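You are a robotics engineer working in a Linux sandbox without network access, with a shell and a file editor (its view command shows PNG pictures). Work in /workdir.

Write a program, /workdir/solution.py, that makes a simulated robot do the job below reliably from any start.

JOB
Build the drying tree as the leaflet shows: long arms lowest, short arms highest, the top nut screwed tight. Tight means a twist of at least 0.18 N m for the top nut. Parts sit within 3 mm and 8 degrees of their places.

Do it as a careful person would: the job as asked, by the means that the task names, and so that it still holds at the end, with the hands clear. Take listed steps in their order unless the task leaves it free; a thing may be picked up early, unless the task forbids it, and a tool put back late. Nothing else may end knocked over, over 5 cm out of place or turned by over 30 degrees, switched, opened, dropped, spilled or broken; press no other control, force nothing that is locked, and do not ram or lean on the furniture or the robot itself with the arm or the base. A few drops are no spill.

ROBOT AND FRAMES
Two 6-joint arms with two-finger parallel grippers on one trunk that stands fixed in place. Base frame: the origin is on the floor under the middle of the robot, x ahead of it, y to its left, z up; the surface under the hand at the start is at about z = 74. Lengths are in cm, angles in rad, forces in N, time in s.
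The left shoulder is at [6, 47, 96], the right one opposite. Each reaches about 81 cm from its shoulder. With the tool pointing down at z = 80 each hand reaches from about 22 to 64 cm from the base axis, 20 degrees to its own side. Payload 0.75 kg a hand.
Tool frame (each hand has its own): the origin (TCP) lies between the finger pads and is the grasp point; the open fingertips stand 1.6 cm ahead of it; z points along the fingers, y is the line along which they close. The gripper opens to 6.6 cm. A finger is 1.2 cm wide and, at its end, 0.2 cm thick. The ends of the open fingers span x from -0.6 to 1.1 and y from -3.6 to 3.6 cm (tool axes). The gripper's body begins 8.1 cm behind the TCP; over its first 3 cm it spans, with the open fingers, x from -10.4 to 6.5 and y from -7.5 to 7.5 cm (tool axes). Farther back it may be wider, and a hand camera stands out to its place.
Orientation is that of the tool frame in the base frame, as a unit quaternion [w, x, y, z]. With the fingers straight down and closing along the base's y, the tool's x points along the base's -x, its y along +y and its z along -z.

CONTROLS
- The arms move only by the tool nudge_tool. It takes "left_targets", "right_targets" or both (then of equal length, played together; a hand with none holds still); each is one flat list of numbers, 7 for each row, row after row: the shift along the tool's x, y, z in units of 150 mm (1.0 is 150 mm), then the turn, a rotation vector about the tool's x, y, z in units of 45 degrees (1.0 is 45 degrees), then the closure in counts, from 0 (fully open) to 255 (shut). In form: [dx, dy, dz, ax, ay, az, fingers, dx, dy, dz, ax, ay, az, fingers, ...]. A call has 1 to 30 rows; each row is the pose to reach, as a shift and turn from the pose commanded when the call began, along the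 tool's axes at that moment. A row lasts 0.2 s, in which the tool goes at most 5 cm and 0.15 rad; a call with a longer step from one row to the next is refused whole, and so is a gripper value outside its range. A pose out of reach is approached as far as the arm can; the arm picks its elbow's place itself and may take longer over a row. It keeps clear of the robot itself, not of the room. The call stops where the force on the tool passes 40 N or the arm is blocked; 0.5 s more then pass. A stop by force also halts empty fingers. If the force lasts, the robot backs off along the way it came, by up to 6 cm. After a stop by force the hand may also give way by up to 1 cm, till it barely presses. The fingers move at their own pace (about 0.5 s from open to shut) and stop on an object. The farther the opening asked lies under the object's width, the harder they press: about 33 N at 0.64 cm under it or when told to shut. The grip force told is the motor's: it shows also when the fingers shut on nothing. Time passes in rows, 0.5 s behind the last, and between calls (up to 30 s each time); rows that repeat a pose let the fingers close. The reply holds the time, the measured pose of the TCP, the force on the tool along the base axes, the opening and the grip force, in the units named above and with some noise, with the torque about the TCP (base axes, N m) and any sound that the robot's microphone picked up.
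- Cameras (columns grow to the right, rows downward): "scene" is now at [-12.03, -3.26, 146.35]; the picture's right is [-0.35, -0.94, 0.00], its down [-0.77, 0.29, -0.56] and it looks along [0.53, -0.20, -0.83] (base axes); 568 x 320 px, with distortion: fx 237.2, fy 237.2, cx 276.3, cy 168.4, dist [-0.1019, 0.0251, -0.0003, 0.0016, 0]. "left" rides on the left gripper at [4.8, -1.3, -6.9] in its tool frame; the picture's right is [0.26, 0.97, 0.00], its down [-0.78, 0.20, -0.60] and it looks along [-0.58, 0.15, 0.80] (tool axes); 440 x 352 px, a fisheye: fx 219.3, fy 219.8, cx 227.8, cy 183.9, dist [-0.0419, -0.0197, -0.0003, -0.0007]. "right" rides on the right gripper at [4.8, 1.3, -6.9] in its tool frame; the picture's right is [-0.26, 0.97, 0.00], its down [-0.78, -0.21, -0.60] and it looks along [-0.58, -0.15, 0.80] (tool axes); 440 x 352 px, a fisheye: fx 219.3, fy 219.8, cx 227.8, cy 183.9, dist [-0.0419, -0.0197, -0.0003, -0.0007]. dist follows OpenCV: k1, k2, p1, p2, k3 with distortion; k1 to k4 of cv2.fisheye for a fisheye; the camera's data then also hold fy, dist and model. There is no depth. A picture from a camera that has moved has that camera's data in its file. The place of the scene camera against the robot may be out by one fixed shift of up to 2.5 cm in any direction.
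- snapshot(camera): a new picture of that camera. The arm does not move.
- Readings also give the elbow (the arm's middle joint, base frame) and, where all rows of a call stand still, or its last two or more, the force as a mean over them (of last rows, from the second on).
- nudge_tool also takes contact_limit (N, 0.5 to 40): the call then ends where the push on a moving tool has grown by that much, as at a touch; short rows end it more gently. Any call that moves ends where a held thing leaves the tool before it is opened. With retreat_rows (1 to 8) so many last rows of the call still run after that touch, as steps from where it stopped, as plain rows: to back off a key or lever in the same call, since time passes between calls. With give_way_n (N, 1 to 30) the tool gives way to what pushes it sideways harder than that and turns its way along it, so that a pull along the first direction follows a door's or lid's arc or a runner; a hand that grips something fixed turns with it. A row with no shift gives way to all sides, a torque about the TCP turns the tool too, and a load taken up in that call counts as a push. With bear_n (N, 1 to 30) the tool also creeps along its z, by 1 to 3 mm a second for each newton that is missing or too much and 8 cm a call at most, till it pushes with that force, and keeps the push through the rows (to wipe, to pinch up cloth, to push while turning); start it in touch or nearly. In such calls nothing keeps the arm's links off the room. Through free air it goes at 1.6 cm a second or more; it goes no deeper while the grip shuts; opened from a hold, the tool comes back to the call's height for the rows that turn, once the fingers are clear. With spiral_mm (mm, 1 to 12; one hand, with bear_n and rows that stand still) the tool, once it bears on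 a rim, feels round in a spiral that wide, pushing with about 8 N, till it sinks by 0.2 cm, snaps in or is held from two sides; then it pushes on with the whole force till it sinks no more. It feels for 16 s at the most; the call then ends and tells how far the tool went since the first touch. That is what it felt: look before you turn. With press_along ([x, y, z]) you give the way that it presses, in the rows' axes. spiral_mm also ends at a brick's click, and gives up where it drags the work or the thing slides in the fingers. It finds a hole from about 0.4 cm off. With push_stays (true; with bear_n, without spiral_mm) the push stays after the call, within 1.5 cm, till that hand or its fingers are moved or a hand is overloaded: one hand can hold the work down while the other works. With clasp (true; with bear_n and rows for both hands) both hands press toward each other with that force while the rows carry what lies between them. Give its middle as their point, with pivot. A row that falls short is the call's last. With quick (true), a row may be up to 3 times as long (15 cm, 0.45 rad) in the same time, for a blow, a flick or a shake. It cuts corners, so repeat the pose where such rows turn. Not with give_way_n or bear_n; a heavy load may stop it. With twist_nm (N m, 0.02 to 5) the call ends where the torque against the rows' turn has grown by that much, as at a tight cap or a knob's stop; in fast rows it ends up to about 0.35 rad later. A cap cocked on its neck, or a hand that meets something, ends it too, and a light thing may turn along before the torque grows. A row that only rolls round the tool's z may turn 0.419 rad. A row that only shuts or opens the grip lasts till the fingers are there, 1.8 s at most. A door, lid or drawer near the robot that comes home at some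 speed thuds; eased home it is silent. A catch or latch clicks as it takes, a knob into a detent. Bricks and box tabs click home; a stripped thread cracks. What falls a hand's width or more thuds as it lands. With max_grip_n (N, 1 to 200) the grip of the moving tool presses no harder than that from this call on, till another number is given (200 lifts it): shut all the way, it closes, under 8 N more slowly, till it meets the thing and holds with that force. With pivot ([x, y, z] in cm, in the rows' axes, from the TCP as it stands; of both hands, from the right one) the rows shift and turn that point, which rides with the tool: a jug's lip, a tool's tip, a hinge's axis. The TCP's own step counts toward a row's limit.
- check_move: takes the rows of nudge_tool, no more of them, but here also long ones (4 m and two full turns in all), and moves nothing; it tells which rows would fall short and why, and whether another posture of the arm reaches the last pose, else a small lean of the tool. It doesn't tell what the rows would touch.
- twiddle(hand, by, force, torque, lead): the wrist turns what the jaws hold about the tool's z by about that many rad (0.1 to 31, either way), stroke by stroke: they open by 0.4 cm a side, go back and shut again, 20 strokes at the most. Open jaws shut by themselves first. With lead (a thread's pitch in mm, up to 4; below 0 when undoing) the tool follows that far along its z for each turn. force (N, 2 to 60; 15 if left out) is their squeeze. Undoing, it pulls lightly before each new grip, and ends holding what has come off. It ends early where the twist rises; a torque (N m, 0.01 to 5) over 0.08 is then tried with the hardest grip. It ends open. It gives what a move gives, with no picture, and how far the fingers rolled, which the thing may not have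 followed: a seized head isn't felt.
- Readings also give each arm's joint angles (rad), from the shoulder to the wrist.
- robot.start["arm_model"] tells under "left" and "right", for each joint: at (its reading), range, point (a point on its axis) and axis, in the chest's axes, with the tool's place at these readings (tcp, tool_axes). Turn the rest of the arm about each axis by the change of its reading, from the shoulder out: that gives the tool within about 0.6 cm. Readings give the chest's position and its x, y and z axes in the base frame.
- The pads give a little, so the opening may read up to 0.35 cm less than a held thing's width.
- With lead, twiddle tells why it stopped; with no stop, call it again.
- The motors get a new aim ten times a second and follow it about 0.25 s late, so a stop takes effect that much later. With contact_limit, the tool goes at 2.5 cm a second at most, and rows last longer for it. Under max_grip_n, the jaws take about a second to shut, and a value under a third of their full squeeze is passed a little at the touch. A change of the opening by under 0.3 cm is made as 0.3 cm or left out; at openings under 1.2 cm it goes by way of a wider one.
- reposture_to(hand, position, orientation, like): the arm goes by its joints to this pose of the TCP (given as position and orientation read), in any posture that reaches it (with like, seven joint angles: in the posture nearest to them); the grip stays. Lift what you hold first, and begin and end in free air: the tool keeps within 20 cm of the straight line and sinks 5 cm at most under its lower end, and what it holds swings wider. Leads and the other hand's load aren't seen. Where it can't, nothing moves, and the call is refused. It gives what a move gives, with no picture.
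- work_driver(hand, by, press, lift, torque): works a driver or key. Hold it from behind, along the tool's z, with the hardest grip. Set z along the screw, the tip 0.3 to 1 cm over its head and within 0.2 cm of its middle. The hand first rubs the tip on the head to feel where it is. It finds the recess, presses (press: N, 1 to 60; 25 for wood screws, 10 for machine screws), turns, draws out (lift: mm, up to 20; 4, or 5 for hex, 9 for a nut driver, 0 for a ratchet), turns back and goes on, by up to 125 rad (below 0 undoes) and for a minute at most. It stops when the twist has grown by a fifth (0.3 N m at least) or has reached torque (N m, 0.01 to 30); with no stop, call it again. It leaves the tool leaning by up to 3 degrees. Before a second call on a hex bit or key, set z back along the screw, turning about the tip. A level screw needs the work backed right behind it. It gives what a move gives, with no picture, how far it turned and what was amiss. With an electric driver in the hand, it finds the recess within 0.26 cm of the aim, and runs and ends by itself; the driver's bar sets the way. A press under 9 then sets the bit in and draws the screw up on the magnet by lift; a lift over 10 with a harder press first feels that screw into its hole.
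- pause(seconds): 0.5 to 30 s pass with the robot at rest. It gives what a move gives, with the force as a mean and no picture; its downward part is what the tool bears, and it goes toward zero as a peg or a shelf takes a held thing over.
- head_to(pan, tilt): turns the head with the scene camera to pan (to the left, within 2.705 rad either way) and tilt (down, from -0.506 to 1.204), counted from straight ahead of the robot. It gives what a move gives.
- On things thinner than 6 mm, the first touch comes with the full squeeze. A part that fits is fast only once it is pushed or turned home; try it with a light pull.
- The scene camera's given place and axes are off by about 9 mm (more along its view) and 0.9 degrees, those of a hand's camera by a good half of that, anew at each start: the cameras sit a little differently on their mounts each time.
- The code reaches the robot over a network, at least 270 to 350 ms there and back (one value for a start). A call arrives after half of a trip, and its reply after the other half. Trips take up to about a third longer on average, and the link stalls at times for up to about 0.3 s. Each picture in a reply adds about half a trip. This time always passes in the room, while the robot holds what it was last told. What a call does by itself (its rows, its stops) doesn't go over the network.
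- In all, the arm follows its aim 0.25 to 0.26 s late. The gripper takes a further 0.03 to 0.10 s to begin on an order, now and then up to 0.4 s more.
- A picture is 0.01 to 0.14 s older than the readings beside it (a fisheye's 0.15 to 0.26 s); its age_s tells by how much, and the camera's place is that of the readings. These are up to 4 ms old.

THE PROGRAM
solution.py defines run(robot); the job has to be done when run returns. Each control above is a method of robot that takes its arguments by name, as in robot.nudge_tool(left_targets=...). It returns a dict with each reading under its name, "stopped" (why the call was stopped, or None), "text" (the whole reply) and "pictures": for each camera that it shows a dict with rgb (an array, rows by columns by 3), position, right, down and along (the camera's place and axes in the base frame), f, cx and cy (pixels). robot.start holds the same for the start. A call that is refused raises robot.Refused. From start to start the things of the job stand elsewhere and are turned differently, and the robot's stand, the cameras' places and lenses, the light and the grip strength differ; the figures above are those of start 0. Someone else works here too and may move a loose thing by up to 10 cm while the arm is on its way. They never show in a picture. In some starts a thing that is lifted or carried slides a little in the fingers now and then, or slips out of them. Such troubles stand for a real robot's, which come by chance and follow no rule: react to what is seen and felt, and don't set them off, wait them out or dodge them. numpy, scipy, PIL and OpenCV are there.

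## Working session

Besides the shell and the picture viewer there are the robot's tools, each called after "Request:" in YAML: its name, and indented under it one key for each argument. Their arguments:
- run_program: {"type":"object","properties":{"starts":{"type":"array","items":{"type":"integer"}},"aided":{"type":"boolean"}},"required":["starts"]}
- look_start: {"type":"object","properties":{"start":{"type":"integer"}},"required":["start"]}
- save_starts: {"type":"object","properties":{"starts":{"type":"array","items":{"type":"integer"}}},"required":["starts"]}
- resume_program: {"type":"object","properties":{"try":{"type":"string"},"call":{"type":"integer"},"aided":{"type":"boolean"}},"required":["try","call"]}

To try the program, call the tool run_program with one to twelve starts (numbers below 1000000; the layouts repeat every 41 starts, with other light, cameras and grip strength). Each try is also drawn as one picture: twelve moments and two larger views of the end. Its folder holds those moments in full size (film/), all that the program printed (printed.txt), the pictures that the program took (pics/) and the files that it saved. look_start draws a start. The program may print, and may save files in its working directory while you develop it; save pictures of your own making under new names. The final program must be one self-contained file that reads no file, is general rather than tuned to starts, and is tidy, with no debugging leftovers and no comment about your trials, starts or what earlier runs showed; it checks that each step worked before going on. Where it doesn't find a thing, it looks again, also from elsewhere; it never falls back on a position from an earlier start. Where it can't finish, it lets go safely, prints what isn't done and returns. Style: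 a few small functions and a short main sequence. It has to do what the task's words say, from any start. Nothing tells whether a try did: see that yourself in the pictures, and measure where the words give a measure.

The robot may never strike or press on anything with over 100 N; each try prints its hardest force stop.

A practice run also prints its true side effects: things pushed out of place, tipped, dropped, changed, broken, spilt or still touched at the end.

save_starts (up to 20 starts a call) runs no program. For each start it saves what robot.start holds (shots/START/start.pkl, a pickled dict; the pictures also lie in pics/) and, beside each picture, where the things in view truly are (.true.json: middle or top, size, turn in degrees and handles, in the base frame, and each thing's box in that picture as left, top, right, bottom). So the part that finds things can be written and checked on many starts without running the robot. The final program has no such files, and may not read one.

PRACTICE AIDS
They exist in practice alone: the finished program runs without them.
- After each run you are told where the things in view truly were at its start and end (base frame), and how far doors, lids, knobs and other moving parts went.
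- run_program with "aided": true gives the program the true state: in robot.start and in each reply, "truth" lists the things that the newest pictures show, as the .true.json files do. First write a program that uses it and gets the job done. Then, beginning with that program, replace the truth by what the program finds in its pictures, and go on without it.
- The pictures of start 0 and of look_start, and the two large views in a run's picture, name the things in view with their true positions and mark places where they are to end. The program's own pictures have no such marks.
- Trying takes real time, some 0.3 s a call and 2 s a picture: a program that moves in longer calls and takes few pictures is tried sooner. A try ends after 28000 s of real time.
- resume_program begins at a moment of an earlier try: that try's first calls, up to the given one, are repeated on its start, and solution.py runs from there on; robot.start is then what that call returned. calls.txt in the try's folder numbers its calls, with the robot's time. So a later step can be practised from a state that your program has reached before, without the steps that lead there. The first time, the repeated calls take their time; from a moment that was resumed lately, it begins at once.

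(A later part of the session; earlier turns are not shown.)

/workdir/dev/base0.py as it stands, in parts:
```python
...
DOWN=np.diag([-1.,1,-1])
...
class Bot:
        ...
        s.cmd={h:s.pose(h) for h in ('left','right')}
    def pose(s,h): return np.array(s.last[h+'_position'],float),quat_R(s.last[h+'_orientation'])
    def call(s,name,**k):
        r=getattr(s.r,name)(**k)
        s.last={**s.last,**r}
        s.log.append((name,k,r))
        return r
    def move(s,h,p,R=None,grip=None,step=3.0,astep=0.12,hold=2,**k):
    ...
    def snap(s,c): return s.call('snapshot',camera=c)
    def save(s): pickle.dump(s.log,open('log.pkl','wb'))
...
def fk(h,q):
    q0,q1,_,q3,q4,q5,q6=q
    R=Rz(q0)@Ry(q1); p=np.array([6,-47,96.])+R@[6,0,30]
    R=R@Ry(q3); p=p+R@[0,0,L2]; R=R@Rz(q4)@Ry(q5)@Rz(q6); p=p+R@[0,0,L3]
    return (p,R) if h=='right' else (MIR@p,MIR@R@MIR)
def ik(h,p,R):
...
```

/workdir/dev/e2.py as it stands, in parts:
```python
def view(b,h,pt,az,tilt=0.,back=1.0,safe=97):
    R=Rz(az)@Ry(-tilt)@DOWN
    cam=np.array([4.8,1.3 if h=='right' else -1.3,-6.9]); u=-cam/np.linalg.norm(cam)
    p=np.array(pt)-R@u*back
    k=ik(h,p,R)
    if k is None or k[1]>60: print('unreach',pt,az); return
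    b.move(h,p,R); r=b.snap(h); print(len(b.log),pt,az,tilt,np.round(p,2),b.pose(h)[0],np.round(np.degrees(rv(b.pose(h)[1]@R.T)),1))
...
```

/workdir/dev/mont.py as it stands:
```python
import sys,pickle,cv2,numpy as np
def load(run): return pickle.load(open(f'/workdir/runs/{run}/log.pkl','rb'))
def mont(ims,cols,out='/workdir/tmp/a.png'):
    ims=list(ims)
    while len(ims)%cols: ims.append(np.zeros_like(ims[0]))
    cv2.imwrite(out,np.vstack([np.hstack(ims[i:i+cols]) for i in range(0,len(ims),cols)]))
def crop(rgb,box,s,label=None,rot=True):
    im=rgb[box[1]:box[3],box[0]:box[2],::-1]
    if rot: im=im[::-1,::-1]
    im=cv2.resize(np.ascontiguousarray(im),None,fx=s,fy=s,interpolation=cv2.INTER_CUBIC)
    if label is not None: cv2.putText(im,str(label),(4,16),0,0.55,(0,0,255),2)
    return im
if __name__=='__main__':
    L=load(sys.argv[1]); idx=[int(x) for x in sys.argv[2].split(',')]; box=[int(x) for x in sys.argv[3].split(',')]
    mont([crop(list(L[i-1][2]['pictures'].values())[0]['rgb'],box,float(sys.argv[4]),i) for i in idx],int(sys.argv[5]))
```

View /workdir/tmp/a.png

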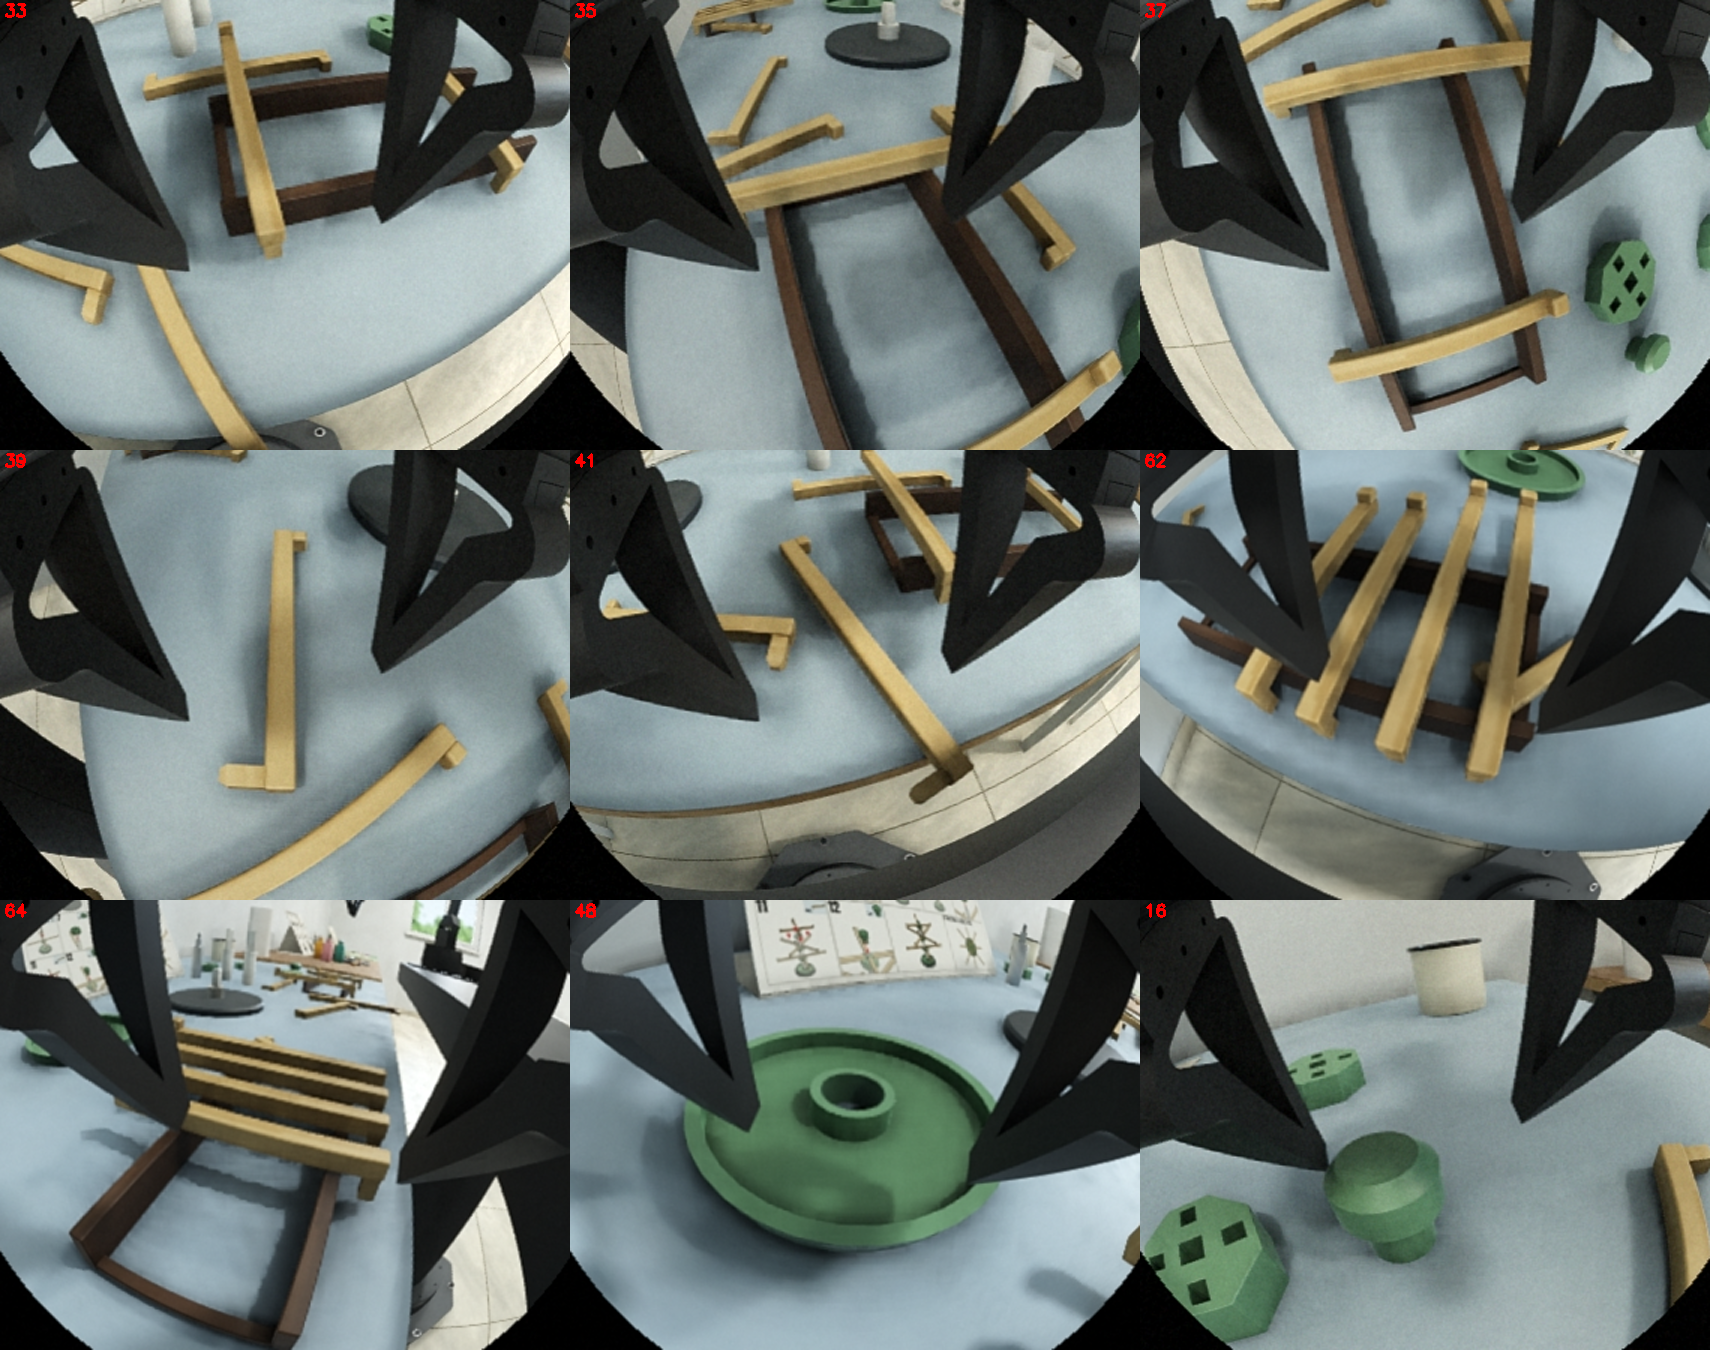

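```bash
cd /workdir
python3 - <<'E'
import sys; sys.path.insert(0,'/workdir/dev')
from mont import *
L=load('006_start17')
def pic(i): return list(L[i-1][2]['pictures'].values())[0]
ims=[]
for i,box in ((6,(160,105,290,235)),(39,(190,50,320,180)),(54,(140,100,270,230)),(39,(170,160,300,290)),(24,(170,60,300,190)),(27,(170,90,300,220))):
    im=pic(i)['rgb'][box[1]:box[3],box[0]:box[2],::-1]
    im=cv2.resize(im,None,fx=4,fy=4,interpolation=cv2.INTER_NEAREST)
    for u in range((box[0]//20+1)*20,box[2],20):
        x=int((u-box[0]+.5)*4); cv2.line(im,(x,0),(x,6),(0,0,255)); cv2.putText(im,str(u),(x-12,18),0,.4,(0,0,255))
    for v in range((box[1]//20+1)*20,box[3],20):
        y=int((v-box[1]+.5)*4); cv2.line(im,(0,y),(6,y),(0,0,255)); cv2.putText(im,str(v),(8,y+4),0,.4,(0,0,255))
    ims.append(im)
mont(ims,3)
print(pic(39)['rgb'][130,240:275].T)
E
```

```text
[[142 112  86  85  83  82  84  88  87  85  89  94 101 105 106 116 123 132
  133 135 138 141 144 146 151 154 152 151 155 153 156 159 160 161 162]
 [119  94  80  89  93  94  95  98  99  99 100 108 114 118 119 130 137 145
  149 153 158 158 162 165 170 170 170 168 170 168 171 175 175 178 179]
 [ 74  62  62  82  92  96  97  99  99 100 101 105 113 120 121 132 140 149
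  151 154 158 157 163 163 170 172 170 169 171 170 174 178 179 180 180]]
```

View /workdir/tmp/a.png

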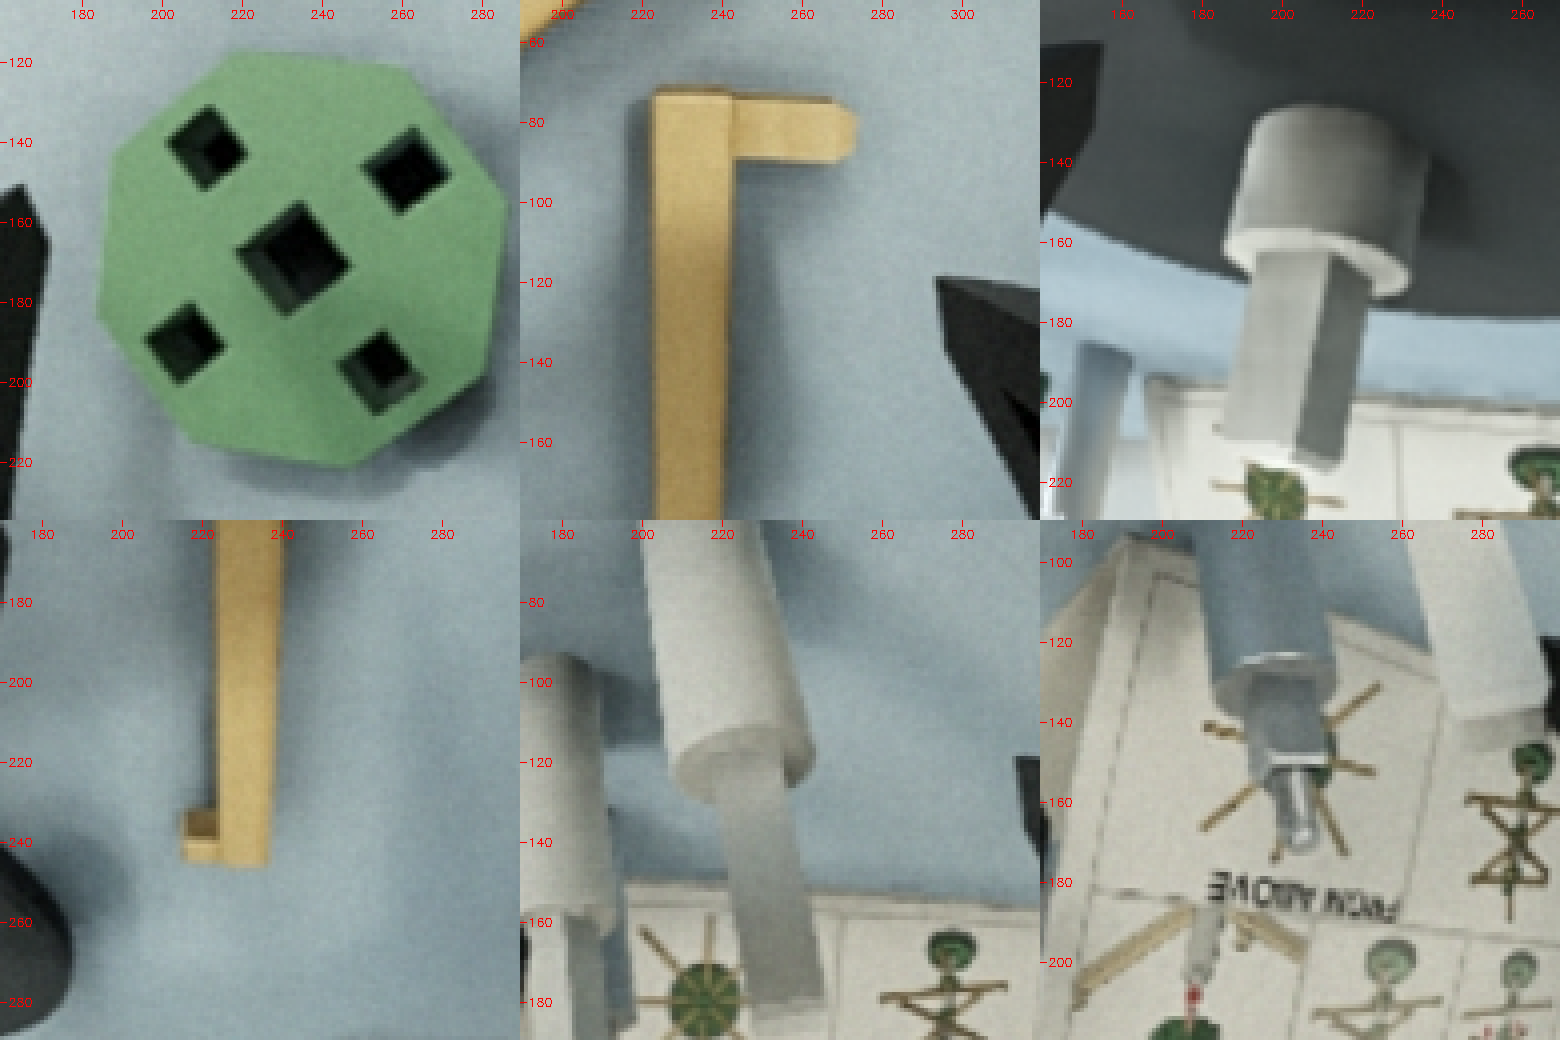

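```bash
cd /workdir; cat > dev/vis0.py <<'E'
import numpy as np, cv2, pickle
from scipy.spatial.transform import Rotation as Rot
from scipy.optimize import least_squares
def RV(v): return cv2.Rodrigues(np.asarray(v,float))[0]
def rv(R): return Rot.from_matrix(R).as_rotvec()
def Rz(a): return RV([0,0,a])
def Ry(a): return RV([0,a,0])
def Rx(a): return RV([a,0,0])
def pose(p=(0,0,0),R=np.eye(3)):
    T=np.eye(4); T[:3,:3]=R; T[:3,3]=p; return T
def inv(T): return pose(-T[:3,:3].T@T[:3,3],T[:3,:3].T)
def xf(T,P): return np.asarray(P,float)@T[:3,:3].T+T[:3,3]
def tw(x): return pose(x[:3],RV(x[3:6]))
def untw(T): return np.r_[T[:3,3],rv(T[:3,:3])]
def quat_R(q): return Rot.from_quat([q[1],q[2],q[3],q[0]]).as_matrix()
class View:
    def __init__(s,pic):
        s.pic=pic; s.rgb=pic['rgb']; R=np.c_[pic['right'],pic['down'],pic['along']]
        u,_,v=np.linalg.svd(R); s.T=pose(pic['position'],u@v)
        s.f=np.array([pic['f'],pic['fy']]); s.c=np.array([pic['cx'],pic['cy']]); s.k=np.array(pic['dist'],float); s.fish=pic['model']=='fisheye'
        s.img=cv2.GaussianBlur(s.rgb.astype(np.float32),(0,0),0.6)
    def proj(s,P):
        P=np.asarray(P,float); k=s.k
        if s.fish:
            r=np.hypot(P[...,0],P[...,1])+1e-9; t=np.minimum(np.arctan2(r,P[...,2]),1.55); t2=t*t
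            d=t*(1+t2*(k[0]+t2*(k[1]+t2*(k[2]+t2*k[3]))))/r
            return P[...,:2]*d[...,None]*s.f+s.c
        x,y=P[...,0]/P[...,2],P[...,1]/P[...,2]; r2=x*x+y*y; g=1+r2*(k[0]+r2*(k[1]+r2*k[4]))
        return np.stack([x*g+2*k[2]*x*y+k[3]*(r2+2*x*x),y*g+k[2]*(r2+2*y*y)+2*k[3]*x*y],-1)*s.f+s.c
    def rays(s,uv):
        uv=np.asarray(uv,float).reshape(-1,1,2); K=np.array([[s.f[0],0,s.c[0]],[0,s.f[1],s.c[1]],[0,0,1]])
        x=(cv2.fisheye.undistortPoints(uv,K,s.k) if s.fish else cv2.undistortPoints(uv,K,s.k))[:,0]
        v=np.c_[x,np.ones(len(x))]; return v/np.linalg.norm(v,axis=1)[:,None]
def ngon(n,r=1.): 
    a=(np.arange(n)+.5)*2*np.pi/n; return np.c_[np.cos(a),np.sin(a)]*r/(np.cos(np.pi/n) if n<12 else (1+np.cos(np.pi/n))/2)
def loft(rings,T=np.eye(4),solid=True,only=None):
    """rings: list of (z, Nx2 ccw polygon). returns planes, edges(a,b,n1,n2,smooth)"""
    V=[xf(T,np.c_[p,np.full(len(p),z)]) for z,p in rings]; n=len(V[0]); ax=T[:3,2]
    side=[]
    for a,b in zip(V,V[1:]):
        N=np.cross(np.roll(a,-1,0)-a,b-a); side.append(N/np.linalg.norm(N,axis=1)[:,None])
    pl=[np.r_[-ax,-ax@V[0][0]],np.r_[ax,ax@V[-1][0]]]+[np.r_[N[i],N[i]@a[i]] for N,a in zip(side,V) for i in range(n)]
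    E=[]
    for j,a in enumerate(V):
        lo=side[j-1] if j else np.tile(-ax,(n,1)); hi=side[j] if j<len(side) else np.tile(ax,(n,1))
        for i in range(n): E.append((a[i],a[(i+1)%n],lo[i],hi[i],0))
    for j,N in enumerate(side):
        for i in range(n): E.append((V[j][i],V[j+1][i],N[i-1],N[i],int(n>=12)))
    return np.array(pl),E
def outline(poly,z,up=1,T=np.eye(4)):
    a=xf(T,np.c_[poly,np.full(len(poly),z)]); n=T[:3,2]*up
    return None,[(a[i],a[(i+1)%len(a)],n,n,0) for i in range(len(a))]
class Model:
    def __init__(s,parts,counts=None,step=0.2):
        s.solids=[p for p,_ in parts if p is not None]; E=[e for _,es in parts for e in es]
        s.counts=counts or [max(1,int(np.linalg.norm(e[1]-e[0])/step)) for e in E]
        rows=[np.r_[a+(b-a)*(i+.5)/n,(b-a)/np.linalg.norm(b-a),n1,n2,sm] for (a,b,n1,n2,sm),n in zip(E,s.counts) for i in range(n)]
        A=np.array(rows); s.P,s.D,s.N1,s.N2,s.smooth=A[:,:3],A[:,3:6],A[:,6:9],A[:,9:12],A[:,12]>0
    def hides(s,P,C,eps=0.02):
        h=np.zeros(len(P),bool)
        for pl in s.solids:
            a=P@pl[:,:3].T-pl[:,3]+eps; b=pl[:,:3]@C-pl[:,3]+eps
            with np.errstate(all='ignore'): t=a/(a-b)
            t0=np.where(a>0,np.where(b>0,2,t),0).max(1); t1=np.where((a<=0)&(b>0),t,1).min(1)
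            h|=t0<t1
        return h
    def visible(s,C):
        v=C-s.P; f1=(v*s.N1).sum(1)>0; f2=(v*s.N2).sum(1)>0
        i=np.flatnonzero(np.where(s.smooth,f1^f2,f1|f2)); i=i[~s.hides(s.P[i],C)]
        return i,(f1^f2)[i]
def measure(view,M,T,rng,dark=45):
    i,sil=M.visible(inv(T)[:3,3]); P=xf(T,M.P[i]); uv=view.proj(P); d=view.proj(xf(T,M.P[i]+0.01*M.D[i]))-uv
    d/=np.linalg.norm(d,axis=1)[:,None]+1e-12; n=np.c_[-d[:,1],d[:,0]]
    o=np.arange(-rng-1,rng+1.01,0.5); prof=0
    for w in (-1,0,1):
        m=(uv[:,None]+o[None,:,None]*n[:,None]+w*d[:,None]).astype(np.float32)
        prof=prof+cv2.remap(view.img,m[...,0],m[...,1],cv2.INTER_LINEAR)/3
    g=np.linalg.norm(prof[:,2:]-prof[:,:-2],axis=2); oo=o[1:-1]
    pk=(g[:,1:-1]>=g[:,2:])&(g[:,1:-1]>=g[:,:-2])
    sc=np.sqrt(g[:,1:-1])*pk*np.exp(-.5*(oo[1:-1]/(rng*.8))**2); k=sc.argmax(1)+1; r=np.arange(len(k))
    a,b,c=g[r,k-1],g[r,k],g[r,k+1]; off=oo[k]+0.25*(a-c)/np.minimum(a-2*b+c,-1e-6)
    ok=(sc.max(1)>0)&(b>7)&(prof.max(2).min(1)>-1)&(uv[:,0]>3)&(uv[:,1]>3)&(uv[:,0]<view.rgb.shape[1]-4)&(uv[:,1]<view.rgb.shape[0]-4)
    if dark: ok&=prof.max(2).min(1)>dark
    return i[ok],(uv+off[:,None]*n)[ok],n[ok],np.minimum(b[ok]/25,1)
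def fit(view,M,T,rngs=(8,6,4,3,2,1.5,1.5),dark=45):
    for rng in rngs:
        i,q,n,w=measure(view,M,T,rng,dark); c=M.P.mean(0); C=pose(c)
        f=lambda x: np.r_[((view.proj(xf(T@C@tw(x)@inv(C),M.P[i]))-q)*n).sum(1)*w,x*[1,1,1,10,10,10]*.5]
        r=least_squares(f,np.zeros(6),loss='cauchy',f_scale=max(.3,rng/5),max_nfev=6); T=T@C@tw(r.x)@inv(C)
    return T,len(i),np.median(abs(r.fun))
def draw(view,items,box=None,s=4):
    if box is None:
        uv=np.vstack([view.proj(xf(T,M.P)) for M,T in items]); c=np.clip((uv.min(0)+uv.max(0))/2,60,[380,292]); h=60
        box=[int(c[0]-h),int(c[1]-h),int(c[0]-h)+2*h,int(c[1]-h)+2*h]
    im=cv2.resize(view.rgb[box[1]:box[3],box[0]:box[2],::-1],None,fx=s,fy=s,interpolation=cv2.INTER_CUBIC)
    for M,T in items:
        i,_=M.visible(inv(T)[:3,3])
        for u,v in (view.proj(xf(T,M.P[i]))-box[:2]+.5)*s-.5: cv2.circle(im,(int(round(u*4)),int(round(v*4))),3,(0,0,255),-1,cv2.LINE_AA,2)
    return im
def sq(a,b=None,c=(0,0)): b=a if b is None else b; return np.array([[a,b],[-a,b],[-a,-b],[a,-b]])/2+c
def hub(R=2.95,H=2.0,c=1.24,h=0.95,d=2.0,counts=None):
    return Model([loft([(0,ngon(8,R)),(H,ngon(8,R))]),outline(sq(c),H)]+[outline(sq(h,c=p),H) for p in ((d,0),(0,d),(-d,0),(0,-d))],counts)
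def arm(L=18.6,w=1.2,h=1.2,p=0.9,pl=1.9,px=0.6,ch=0.2,cl=0.3,tl=0.8,th=0.8,tw_=1.2,counts=None):
    return Model([loft([(0,sq(L,w,(L/2-px,0))),(h,sq(L,w,(L/2-px,0)))]),loft([(-pl,sq(p-2*ch)),(cl-pl,sq(p)),(0.03,sq(p))]),loft([(h-.03,sq(tl,tw_,(L-px-tl/2,0))),(h+th,sq(tl,tw_,(L-px-tl/2,0)))])],counts)
def post(r=1.3,H=8.0,top=12.3,p=1.2,ch=.1,cl=.15,counts=None):
    return Model([loft([(0,ngon(32,r)),(H,ngon(32,r))]),loft([(H-.03,sq(p)),(top-cl,sq(p)),(top,sq(p-2*ch))])],counts)
def foot(R=8.,D=1.2,r=1.3,H=3.2,top=5.8,p=1.2,ch=.1,cl=.15,counts=None):
    return Model([loft([(0,ngon(64,R)),(D,ngon(64,R))]),loft([(D-.03,ngon(32,r)),(H,ngon(32,r))]),loft([(H-.03,sq(p)),(top-cl,sq(p)),(top,sq(p-2*ch))])],counts)
def bundle(fn,par,free,obs,dark=45,its=4,rng=1.5):
    """obs: list of (view,T). refine free params and poses"""
    par=dict(par); Ts=[T for _,T in obs]
    for it in range(its):
        M=fn(**par); ms=[measure(v,M,T,rng+(its-1-it)*.5,dark) for (v,_),T in zip(obs,Ts)]; nf=len(free); cache={}
        def f(x):
            key=tuple(x[:nf])
            if key not in cache: cache[key]=fn(**{**par,**{k:par[k]+x[j] for j,k in enumerate(free)}},counts=M.counts)
            m=cache[key]
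            return np.concatenate([((v.proj(xf(T@tw(x[nf+6*j:nf+6*j+6]),m.P[i]))-q)*n).sum(1)*w for j,((v,_),T,(i,q,n,w)) in enumerate(zip(obs,Ts,ms))]+[x*.3])
        r=least_squares(f,np.zeros(nf+6*len(obs)),loss='cauchy',f_scale=.3,max_nfev=8)
        for j,k in enumerate(free): par[k]+=r.x[j]
        Ts=[T@tw(r.x[nf+6*j:nf+6*j+6]) for j,T in enumerate(Ts)]
    return par,Ts,np.median(abs(r.fun))
def coarse(view,M,T,chan,R=45):
    """image-plane search (camera rotation) on silhouette edges of a colour channel"""
    i,sil=M.visible(inv(T)[:3,3]); i=i[sil]; uv=view.proj(xf(T,M.P[i])); d=view.proj(xf(T,M.P[i]+0.01*M.D[i]))-uv; d/=np.linalg.norm(d,axis=1)[:,None]
    g=cv2.GaussianBlur(chan.astype(np.float32),(0,0),2); gx=cv2.Sobel(g,-1,1,0); gy=cv2.Sobel(g,-1,0,1); best=(-1,)
    for du in range(-R,R+1,2):
        for dv in range(-R,R+1,2):
            u=np.clip(uv[:,0]+du,0,g.shape[1]-1).astype(int); v=np.clip(uv[:,1]+dv,0,g.shape[0]-1).astype(int)
            s=np.sqrt(abs(gx[v,u]*d[:,1]-gy[v,u]*d[:,0])).mean()
            if s>best[0]: best=(s,du,dv)
    c=uv.mean(0); a,b=view.rays([c,c+best[1:]]); return pose(R=RV(np.cross(a,b)))@T
E
cat > dev/c1.py <<'E'
import sys; sys.path.insert(0,'/workdir/dev')
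from vis0 import *; from mont import load,mont
L=load('006_start17')
def V(i): return View(list(L[i-1][2]['pictures'].values())[0])
def rep(name,v,T,W):
    C=W@inv(T); print(name,'cam err pos',np.round(C[:3,3]-v.T[:3,3],2),'rot',np.round(np.degrees(rv(C[:3,:3]@v.T[:3,:3].T)),1),' obj shift',np.round((v.T@T)[:3,3]-W[:3,3],2))
ims=[]
W=pose([48.1,-34.8,74],Rz(np.radians(-67))); obs=[]
for i in (4,6,8,10):
    v=V(i); f=v.img; T=coarse(v,hub(),inv(v.T)@W,f[...,1]-(f[...,0]+f[...,2])/2); T,n,e=fit(v,hub(),T,dark=0); obs.append((v,T))
par,Ts,e=bundle(hub,dict(R=2.95,H=2.,c=1.24,h=.95,d=2.),['H','c','h','d'],obs,dark=0); print(par,e)
for (v,_),T in zip(obs,Ts): rep('hub',v,T,W); ims.append(draw(v,[(hub(**par),T)],s=3))
W=pose([50.3,6.7,74],Rz(np.radians(-90))); obs=[]
for i in (52,54,56,58):
    v=V(i); f=v.img; T=coarse(v,foot(),inv(v.T)@W,f.mean(2)); T,n,e=fit(v,foot(),T,dark=0); obs.append((v,T))
par,Ts,e=bundle(foot,dict(R=8,D=1.2,r=1.3,H=3.2,top=5.8,p=1.2,ch=.1,cl=.15),['D','r','H','top','p','ch','cl'],obs,dark=0,its=6); print(par,e)
for (v,_),T in zip(obs,Ts): rep('foot',v,T,W); ims.append(draw(v,[(foot(**par),T)],s=3))
mont(ims,4)
E
python3 dev/c1.py
```

```text
{'R': 2.95, 'H': np.float64(1.9720833529400381), 'c': np.float64(1.2347548737603715), 'h': np.float64(0.9245119305683703), 'd': np.float64(2.0604401754481194)} 0.1704145600256261
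hub cam err pos [-0.54  0.4   1.18] rot [-0.1 -2.8 -2.7]  obj shift [-0.01 -0.07 -1.5 ]
hub cam err pos [0.22 0.65 0.76] rot [-3.3 -2.5 -2.3]  obj shift [-0.75  0.16 -0.87]
hub cam err pos [-0.55  0.1   1.25] rot [ 0.7 -2.8 -2.8]  obj shift [-0.34 -0.05 -1.53]
hub cam err pos [-0.93  0.89  1.3 ] rot [ 1.5 -2.2 -2. ]  obj shift [ 0.78 -0.89 -1.41]
{'R': 8, 'D': np.float64(0.9002954174704783), 'r': np.float64(1.3200506178204277), 'H': np.float64(3.0382733010514325), 'top': np.float64(5.704557742463538), 'p': np.float64(1.2135933031963169), 'ch': np.float64(-0.006894472944632811), 'cl': np.float64(0.17938940560529204)} 0.12828434192246366
foot cam err pos [ 0.61 -0.37  0.21] rot [0.1 0.4 1.5]  obj shift [-0.59  0.21 -0.17]
foot cam err pos [0.22 0.   0.47] rot [-0.7  0.6  1.8]  obj shift [-0.36 -0.21 -0.45]
foot cam err pos [ 0.82 -0.15  0.41] rot [-0.2  0.9  3.8]  obj shift [-0.53 -0.29 -0.29]
foot cam err pos [ 0.66 -0.46  0.5 ] rot [0.  0.9 2.1]  obj shift [-0.65  0.01 -0.31]
```

View /workdir/tmp/a.png

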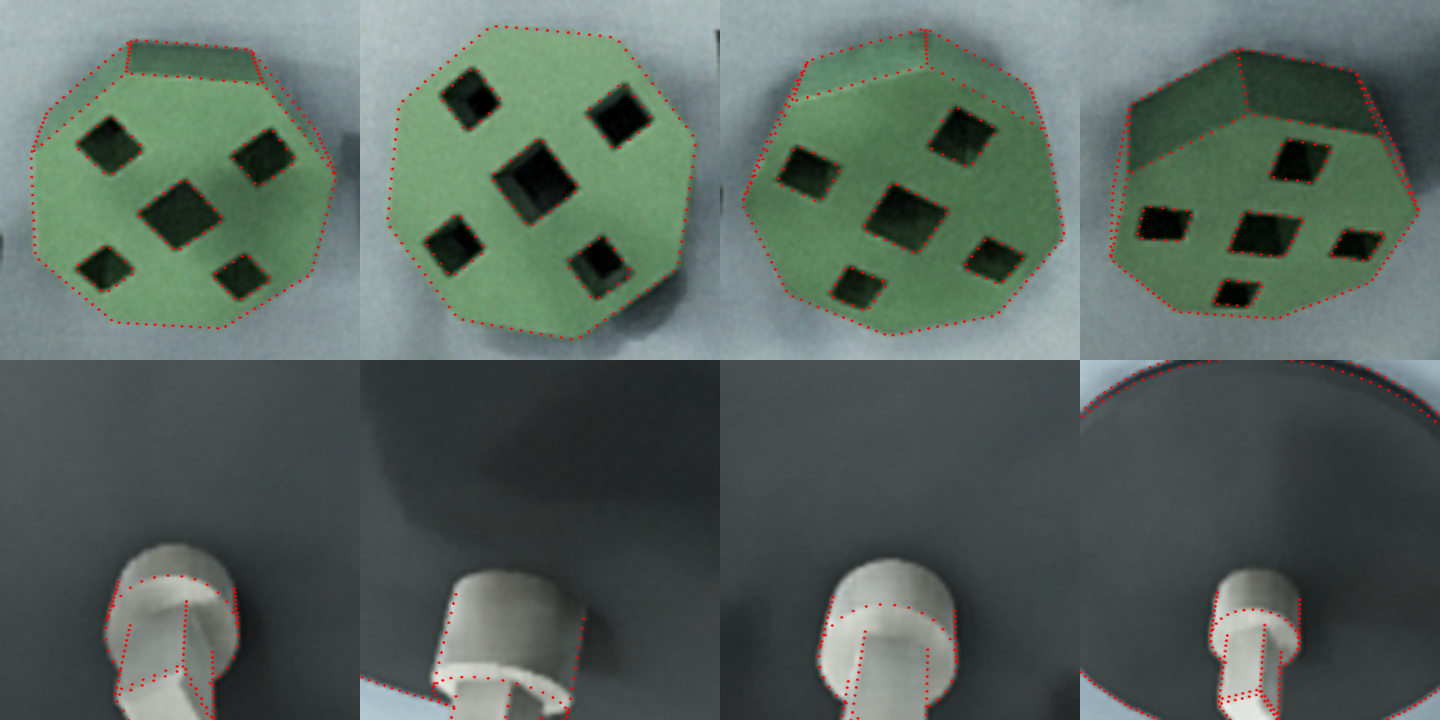

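```bash
cd /workdir
cat >> dev/base0.py <<'E'
def near_ik(h,p,R,q0):
    k=ik(h,p,R)
    if k is None or k[1]>60.2: return None
    q=k[0]
    if abs(q[6])>3.0 or abs(q[4])>2.9 or q[5]>2.15 or q[5]<0.2 or q[1]>1.2 or q[3]>3.05: return None
    return q
def jmove(b,h,p,R,grip=None,hold=2):
    p0,R0=b.cmd[h]; k=ik(h,p0,R0); q0=k[0] if k else np.array(b.last[h+'_joint angles']); q1=near_ik(h,p,R,q0)
    if q1 is None: return None
    if grip is not None: b.grip[h]=grip
    n=1
    while True:
        ps=[fk(h,q0+(q1-q0)*i/n) for i in range(n+1)]
        if all(np.linalg.norm(a[0]-c[0])<3.5 and np.linalg.norm(rv(a[1].T@c[1]))<0.13 for a,c in zip(ps,ps[1:])): break
        n+=1
    poses=ps[1:]+[ps[-1]]*hold
    while poses:
        part,poses=poses[:30],poses[30:]
        a,A=b.cmd[h]; rows=[]
        for q,Q in part: rows+=list(A.T@(q-a)/15)+list(rv(A.T@Q)/(np.pi/4))+[b.grip[h]]
        r=b.call('nudge_tool',**{h+'_targets':[float(x) for x in rows]}); b.cmd[h]=part[-1]
        b.log[-1][1]['cmd']=dict(b.cmd)
        if r['stopped']: print('STOP',r['stopped']); b.cmd[h]=b.pose(h); break
    return r
def thing(b,name,k=0): return [t for t in b.truth if t['name']==name][k]
E
cat > dev/e3.py <<'E'
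def look(b,h,pt,az,tilt,roll,back):
    R=Rz(az)@Ry(-tilt)@Rx(roll)@DOWN
    cam=np.array([4.8,1.3 if h=='right' else -1.3,-6.9]); u=-cam/np.linalg.norm(cam)
    p=np.array(pt)-R@u*back
    if p[2]<82 or (p+R@[-10.4,0,-8])[2]<88 or (p+R@[0,7.5,-8])[2]<88 or (p+R@[0,-7.5,-8])[2]<88: return False
    q=near_ik(h,p,R,None)
    if q is None or abs(q[6]-b.last[h+'_joint angles'][6])>2.5: return False
    jmove(b,h,p,R); b.snap(h); return True
def run(robot):
    b=Bot(robot); b.truth=robot.start['truth']; rs=np.random.RandomState(1)
    jmove(b,'left',[45,45,92],DOWN); jmove(b,'right',[35,-55,92],DOWN)
    for h in ('left','right'):
        for g in (0,60,120,180,210,255,0):
            r=b.move(h,b.cmd[h][0],grip=g,hold=5); b.snap(h); print(h,g,r[h+'_grip_width'],r[h+'_grip_force'],len(b.log))
    jmove(b,'left',[35,20,100],DOWN)
    for az in (0,-1.57):
        jmove(b,'left',[35,20,100],Rz(az)@DOWN)
        jmove(b,'right',[35,-12,106],Rz(1.57)@Ry(-0.95)@DOWN); b.snap('right'); print('shape',len(b.log))
    jmove(b,'left',[40,30,96],DOWN)
    hubs=[t['centre'] for t in b.truth if t['name']=='hub']; foot=thing(b,'drying tree foot')['centre']
    for h,pts in (('right',[hubs[1],hubs[2],hubs[0]]),('left',[hubs[0],hubs[1]])):
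        for pt in pts:
            if h=='left' and pt[1]<-16: continue
            p=b.cmd[h][0].copy(); p[2]=97; jmove(b,h,p,b.cmd[h][1])
            n=0
            for tr in range(400):
                if look(b,h,[pt[0],pt[1],76],rs.uniform(-2,2),rs.uniform(-.6,.6),rs.uniform(-.4,.4),rs.uniform(12,16) if pt[1]>-40 and pt[0]>35 else rs.uniform(7,10)): n+=1
                if n==7: break
            print(h,pt,n,len(b.log))
        if h=='right': p=b.cmd[h][0].copy(); p[2]=100; jmove(b,h,p,DOWN); jmove(b,h,[35,-50,98],DOWN)
    jmove(b,'left',[40,30,96],DOWN)
    h='right'; pt=min(hubs,key=lambda p:p[0]); jmove(b,h,[pt[0]-2,pt[1],92],DOWN); b.move(h,[pt[0]-3,pt[1],81]); b.snap(h); print('fine',len(b.log))
    for ax in range(3):
        for d in (.1,.1,.1,.2,-.1,-.1,-.1,-.2,-.2,-.2,.4):
            p=b.cmd[h][0].copy(); p[ax]+=d; b.move(h,p); b.log[-1][1]['cmd']=dict(b.cmd)
            if abs(d)>.15: b.snap(h)
    b.save()
E
cat dev/base0.py dev/e3.py > solution.py
```

```text
(no output)
```

Request:
run_program:
  starts: [3,44]
  aided: true

```text
start 3: the program ran to its end; ended at 273 s after 167 calls; force stops 0; side effects: none; picture: runs/007_start3/film.png
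truly, at the start (base frame, cm): drying tree foot middle [50.7, -0.3, 76.9], turned 95.0 degrees; drip dish middle [51.2, 25.9, 74.8], turned 169.0 degrees; post middle [59.3, -13.1, 80.1], turned -101.0 degrees; hub middle [27.0, -9.6, 75.0], turned -139.0 degrees; long arm middle [23.2, 5.2, 75.5], turned -92.0 degrees; long arm middle [30.9, -23.0, 76.5], turned -7.0 degrees; long arm middle [30.1, 6.2, 74.6], turned -21.0 degrees; long arm middle [30.5, -26.6, 76.5], turned -7.0 degrees; post middle [48.0, -24.1, 80.1], turned -59.0 degrees; hub middle [43.0, -14.7, 75.0], turned 14.0 degrees; medium arm middle [31.1, 28.2, 76.5], turned -2.0 degrees; medium arm middle [28.6, -29.9, 76.5], turned -7.0 degrees; medium arm middle [31.2, 31.8, 76.5], turned -2.0 degrees; medium arm middle [28.1, -33.5, 76.5], turned -7.0 degrees; threaded top post middle [43.7, -33.0, 79.5], turned -82.0 degrees; hub middle [63.5, -34.4, 75.0], turned 41.0 degrees
truly, at the end (base frame, cm): drying tree foot middle [50.7, -0.3, 76.9], turned 95.0 degrees; drip dish middle [51.2, 25.9, 74.8], turned 169.0 degrees; post middle [59.3, -13.1, 80.1], turned -101.0 degrees; hub middle [27.0, -9.6, 75.0], turned -139.0 degrees; long arm middle [23.2, 5.2, 75.5], turned -92.0 degrees; long arm middle [30.9, -23.0, 76.5], turned -7.0 degrees; long arm middle [30.1, 6.2, 74.6], turned -21.0 degrees; long arm middle [30.5, -26.6, 76.5], turned -7.0 degrees; post middle [46.7, -29.9, 75.3], turned -11.0 degrees; hub middle [43.0, -14.7, 75.0], turned 14.0 degrees; medium arm middle [31.1, 28.2, 76.5], turned -2.0 degrees; medium arm middle [28.6, -29.9, 76.5], turned -7.0 degrees; medium arm middle [31.2, 31.8, 76.5], turned -2.0 degrees; medium arm middle [28.1, -33.5, 76.5], turned -7.0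 degrees; hub middle [63.5, -34.4, 75.0], turned 41.0 degrees; short arm middle [29.8, 35.5, 76.5], turned -2.0 degrees
left 0 6.59 0.1 4
left 60 5.0 0.0 6
left 120 3.51 0.0 8
left 180 1.89 0.0 10
left 210 1.18 0.1 12
left 255 0.0 25.8 14
left 0 6.59 0.1 16
right 0 6.59 0.1 18
right 60 5.0 0.1 20
right 120 3.51 0.1 22
right 180 1.89 0.1 24
right 210 1.18 0.1 26
right 255 0.0 25.7 28
right 0 6.59 0.1 30
shape 34
shape 37
right [43.0, -14.7, 75.0] 7 53
right [63.5, -34.4, 75.0] 7 68
right [27.0, -9.6, 75.0] 7 83
left [27.0, -9.6, 75.0] 7 100
left [43.0, -14.7, 75.0] 7 115
fine 119

start 44: the program ran to its end; ended at 282 s after 167 calls; force stops 0; side effects: none; picture: runs/007_start44/film.png
truly, at the start (base frame, cm): drying tree foot middle [50.7, -0.3, 76.9], turned 95.0 degrees; drip dish middle [51.2, 25.9, 74.8], turned 169.0 degrees; post middle [59.3, -13.1, 80.1], turned -101.0 degrees; hub middle [27.0, -9.6, 75.0], turned -139.0 degrees; long arm middle [23.2, 5.2, 75.5], turned -92.0 degrees; long arm middle [30.9, -23.0, 76.5], turned -7.0 degrees; long arm middle [30.1, 6.2, 74.6], turned -21.0 degrees; long arm middle [30.5, -26.6, 76.5], turned -7.0 degrees; post middle [48.0, -24.1, 80.1], turned -59.0 degrees; hub middle [43.0, -14.7, 75.0], turned 14.0 degrees; medium arm middle [31.1, 28.2, 76.5], turned -2.0 degrees; medium arm middle [28.6, -29.9, 76.5], turned -7.0 degrees; medium arm middle [31.2, 31.8, 76.5], turned -2.0 degrees; medium arm middle [28.1, -33.5, 76.5], turned -7.0 degrees; threaded top post middle [43.7, -33.0, 79.5], turned -82.0 degrees; hub middle [63.5, -34.4, 75.0], turned 41.0 degrees
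truly, at the end (base frame, cm): drying tree foot middle [50.7, -0.3, 76.9], turned 95.0 degrees; drip dish middle [51.2, 25.9, 74.8], turned 169.0 degrees; post middle [59.3, -13.1, 80.1], turned -101.0 degrees; hub middle [27.0, -9.6, 75.0], turned -139.0 degrees; long arm middle [23.2, 5.2, 75.5], turned -92.0 degrees; long arm middle [30.9, -23.0, 76.5], turned -7.0 degrees; long arm middle [30.1, 6.2, 74.6], turned -21.0 degrees; long arm middle [30.5, -26.6, 76.5], turned -7.0 degrees; post middle [45.6, -30.4, 75.3], turned 6.0 degrees; hub middle [43.0, -14.7, 75.0], turned 14.0 degrees; medium arm middle [31.1, 28.2, 76.5], turned -2.0 degrees; medium arm middle [28.6, -29.9, 76.5], turned -7.0 degrees; medium arm middle [31.2, 31.8, 76.5], turned -2.0 degrees; medium arm middle [28.1, -33.5, 76.5], turned -7.0 degrees; threaded top post middle [43.6, -33.1, 79.5], turned -81.0 degrees; hub middle [63.5, -34.4, 75.0], turned 41.0 degrees
left 0 6.59 0.1 4
left 60 5.0 0.0 6
left 120 3.5 0.1 8
left 180 1.9 0.0 10
left 210 1.2 0.2 12
left 255 0.0 17.0 14
left 0 6.59 0.1 16
right 0 6.59 0.0 18
right 60 5.0 0.1 20
right 120 3.5 0.0 22
right 180 1.9 0.0 24
right 210 1.2 0.1 26
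right 255 0.0 17.4 28
right 0 6.59 0.0 30
shape 34
shape 37
right [43.0, -14.7, 75.0] 7 53
right [63.5, -34.4, 75.0] 7 68
right [27.0, -9.6, 75.0] 7 83
left [27.0, -9.6, 75.0] 7 100
left [43.0, -14.7, 75.0] 7 115
fine 119
```

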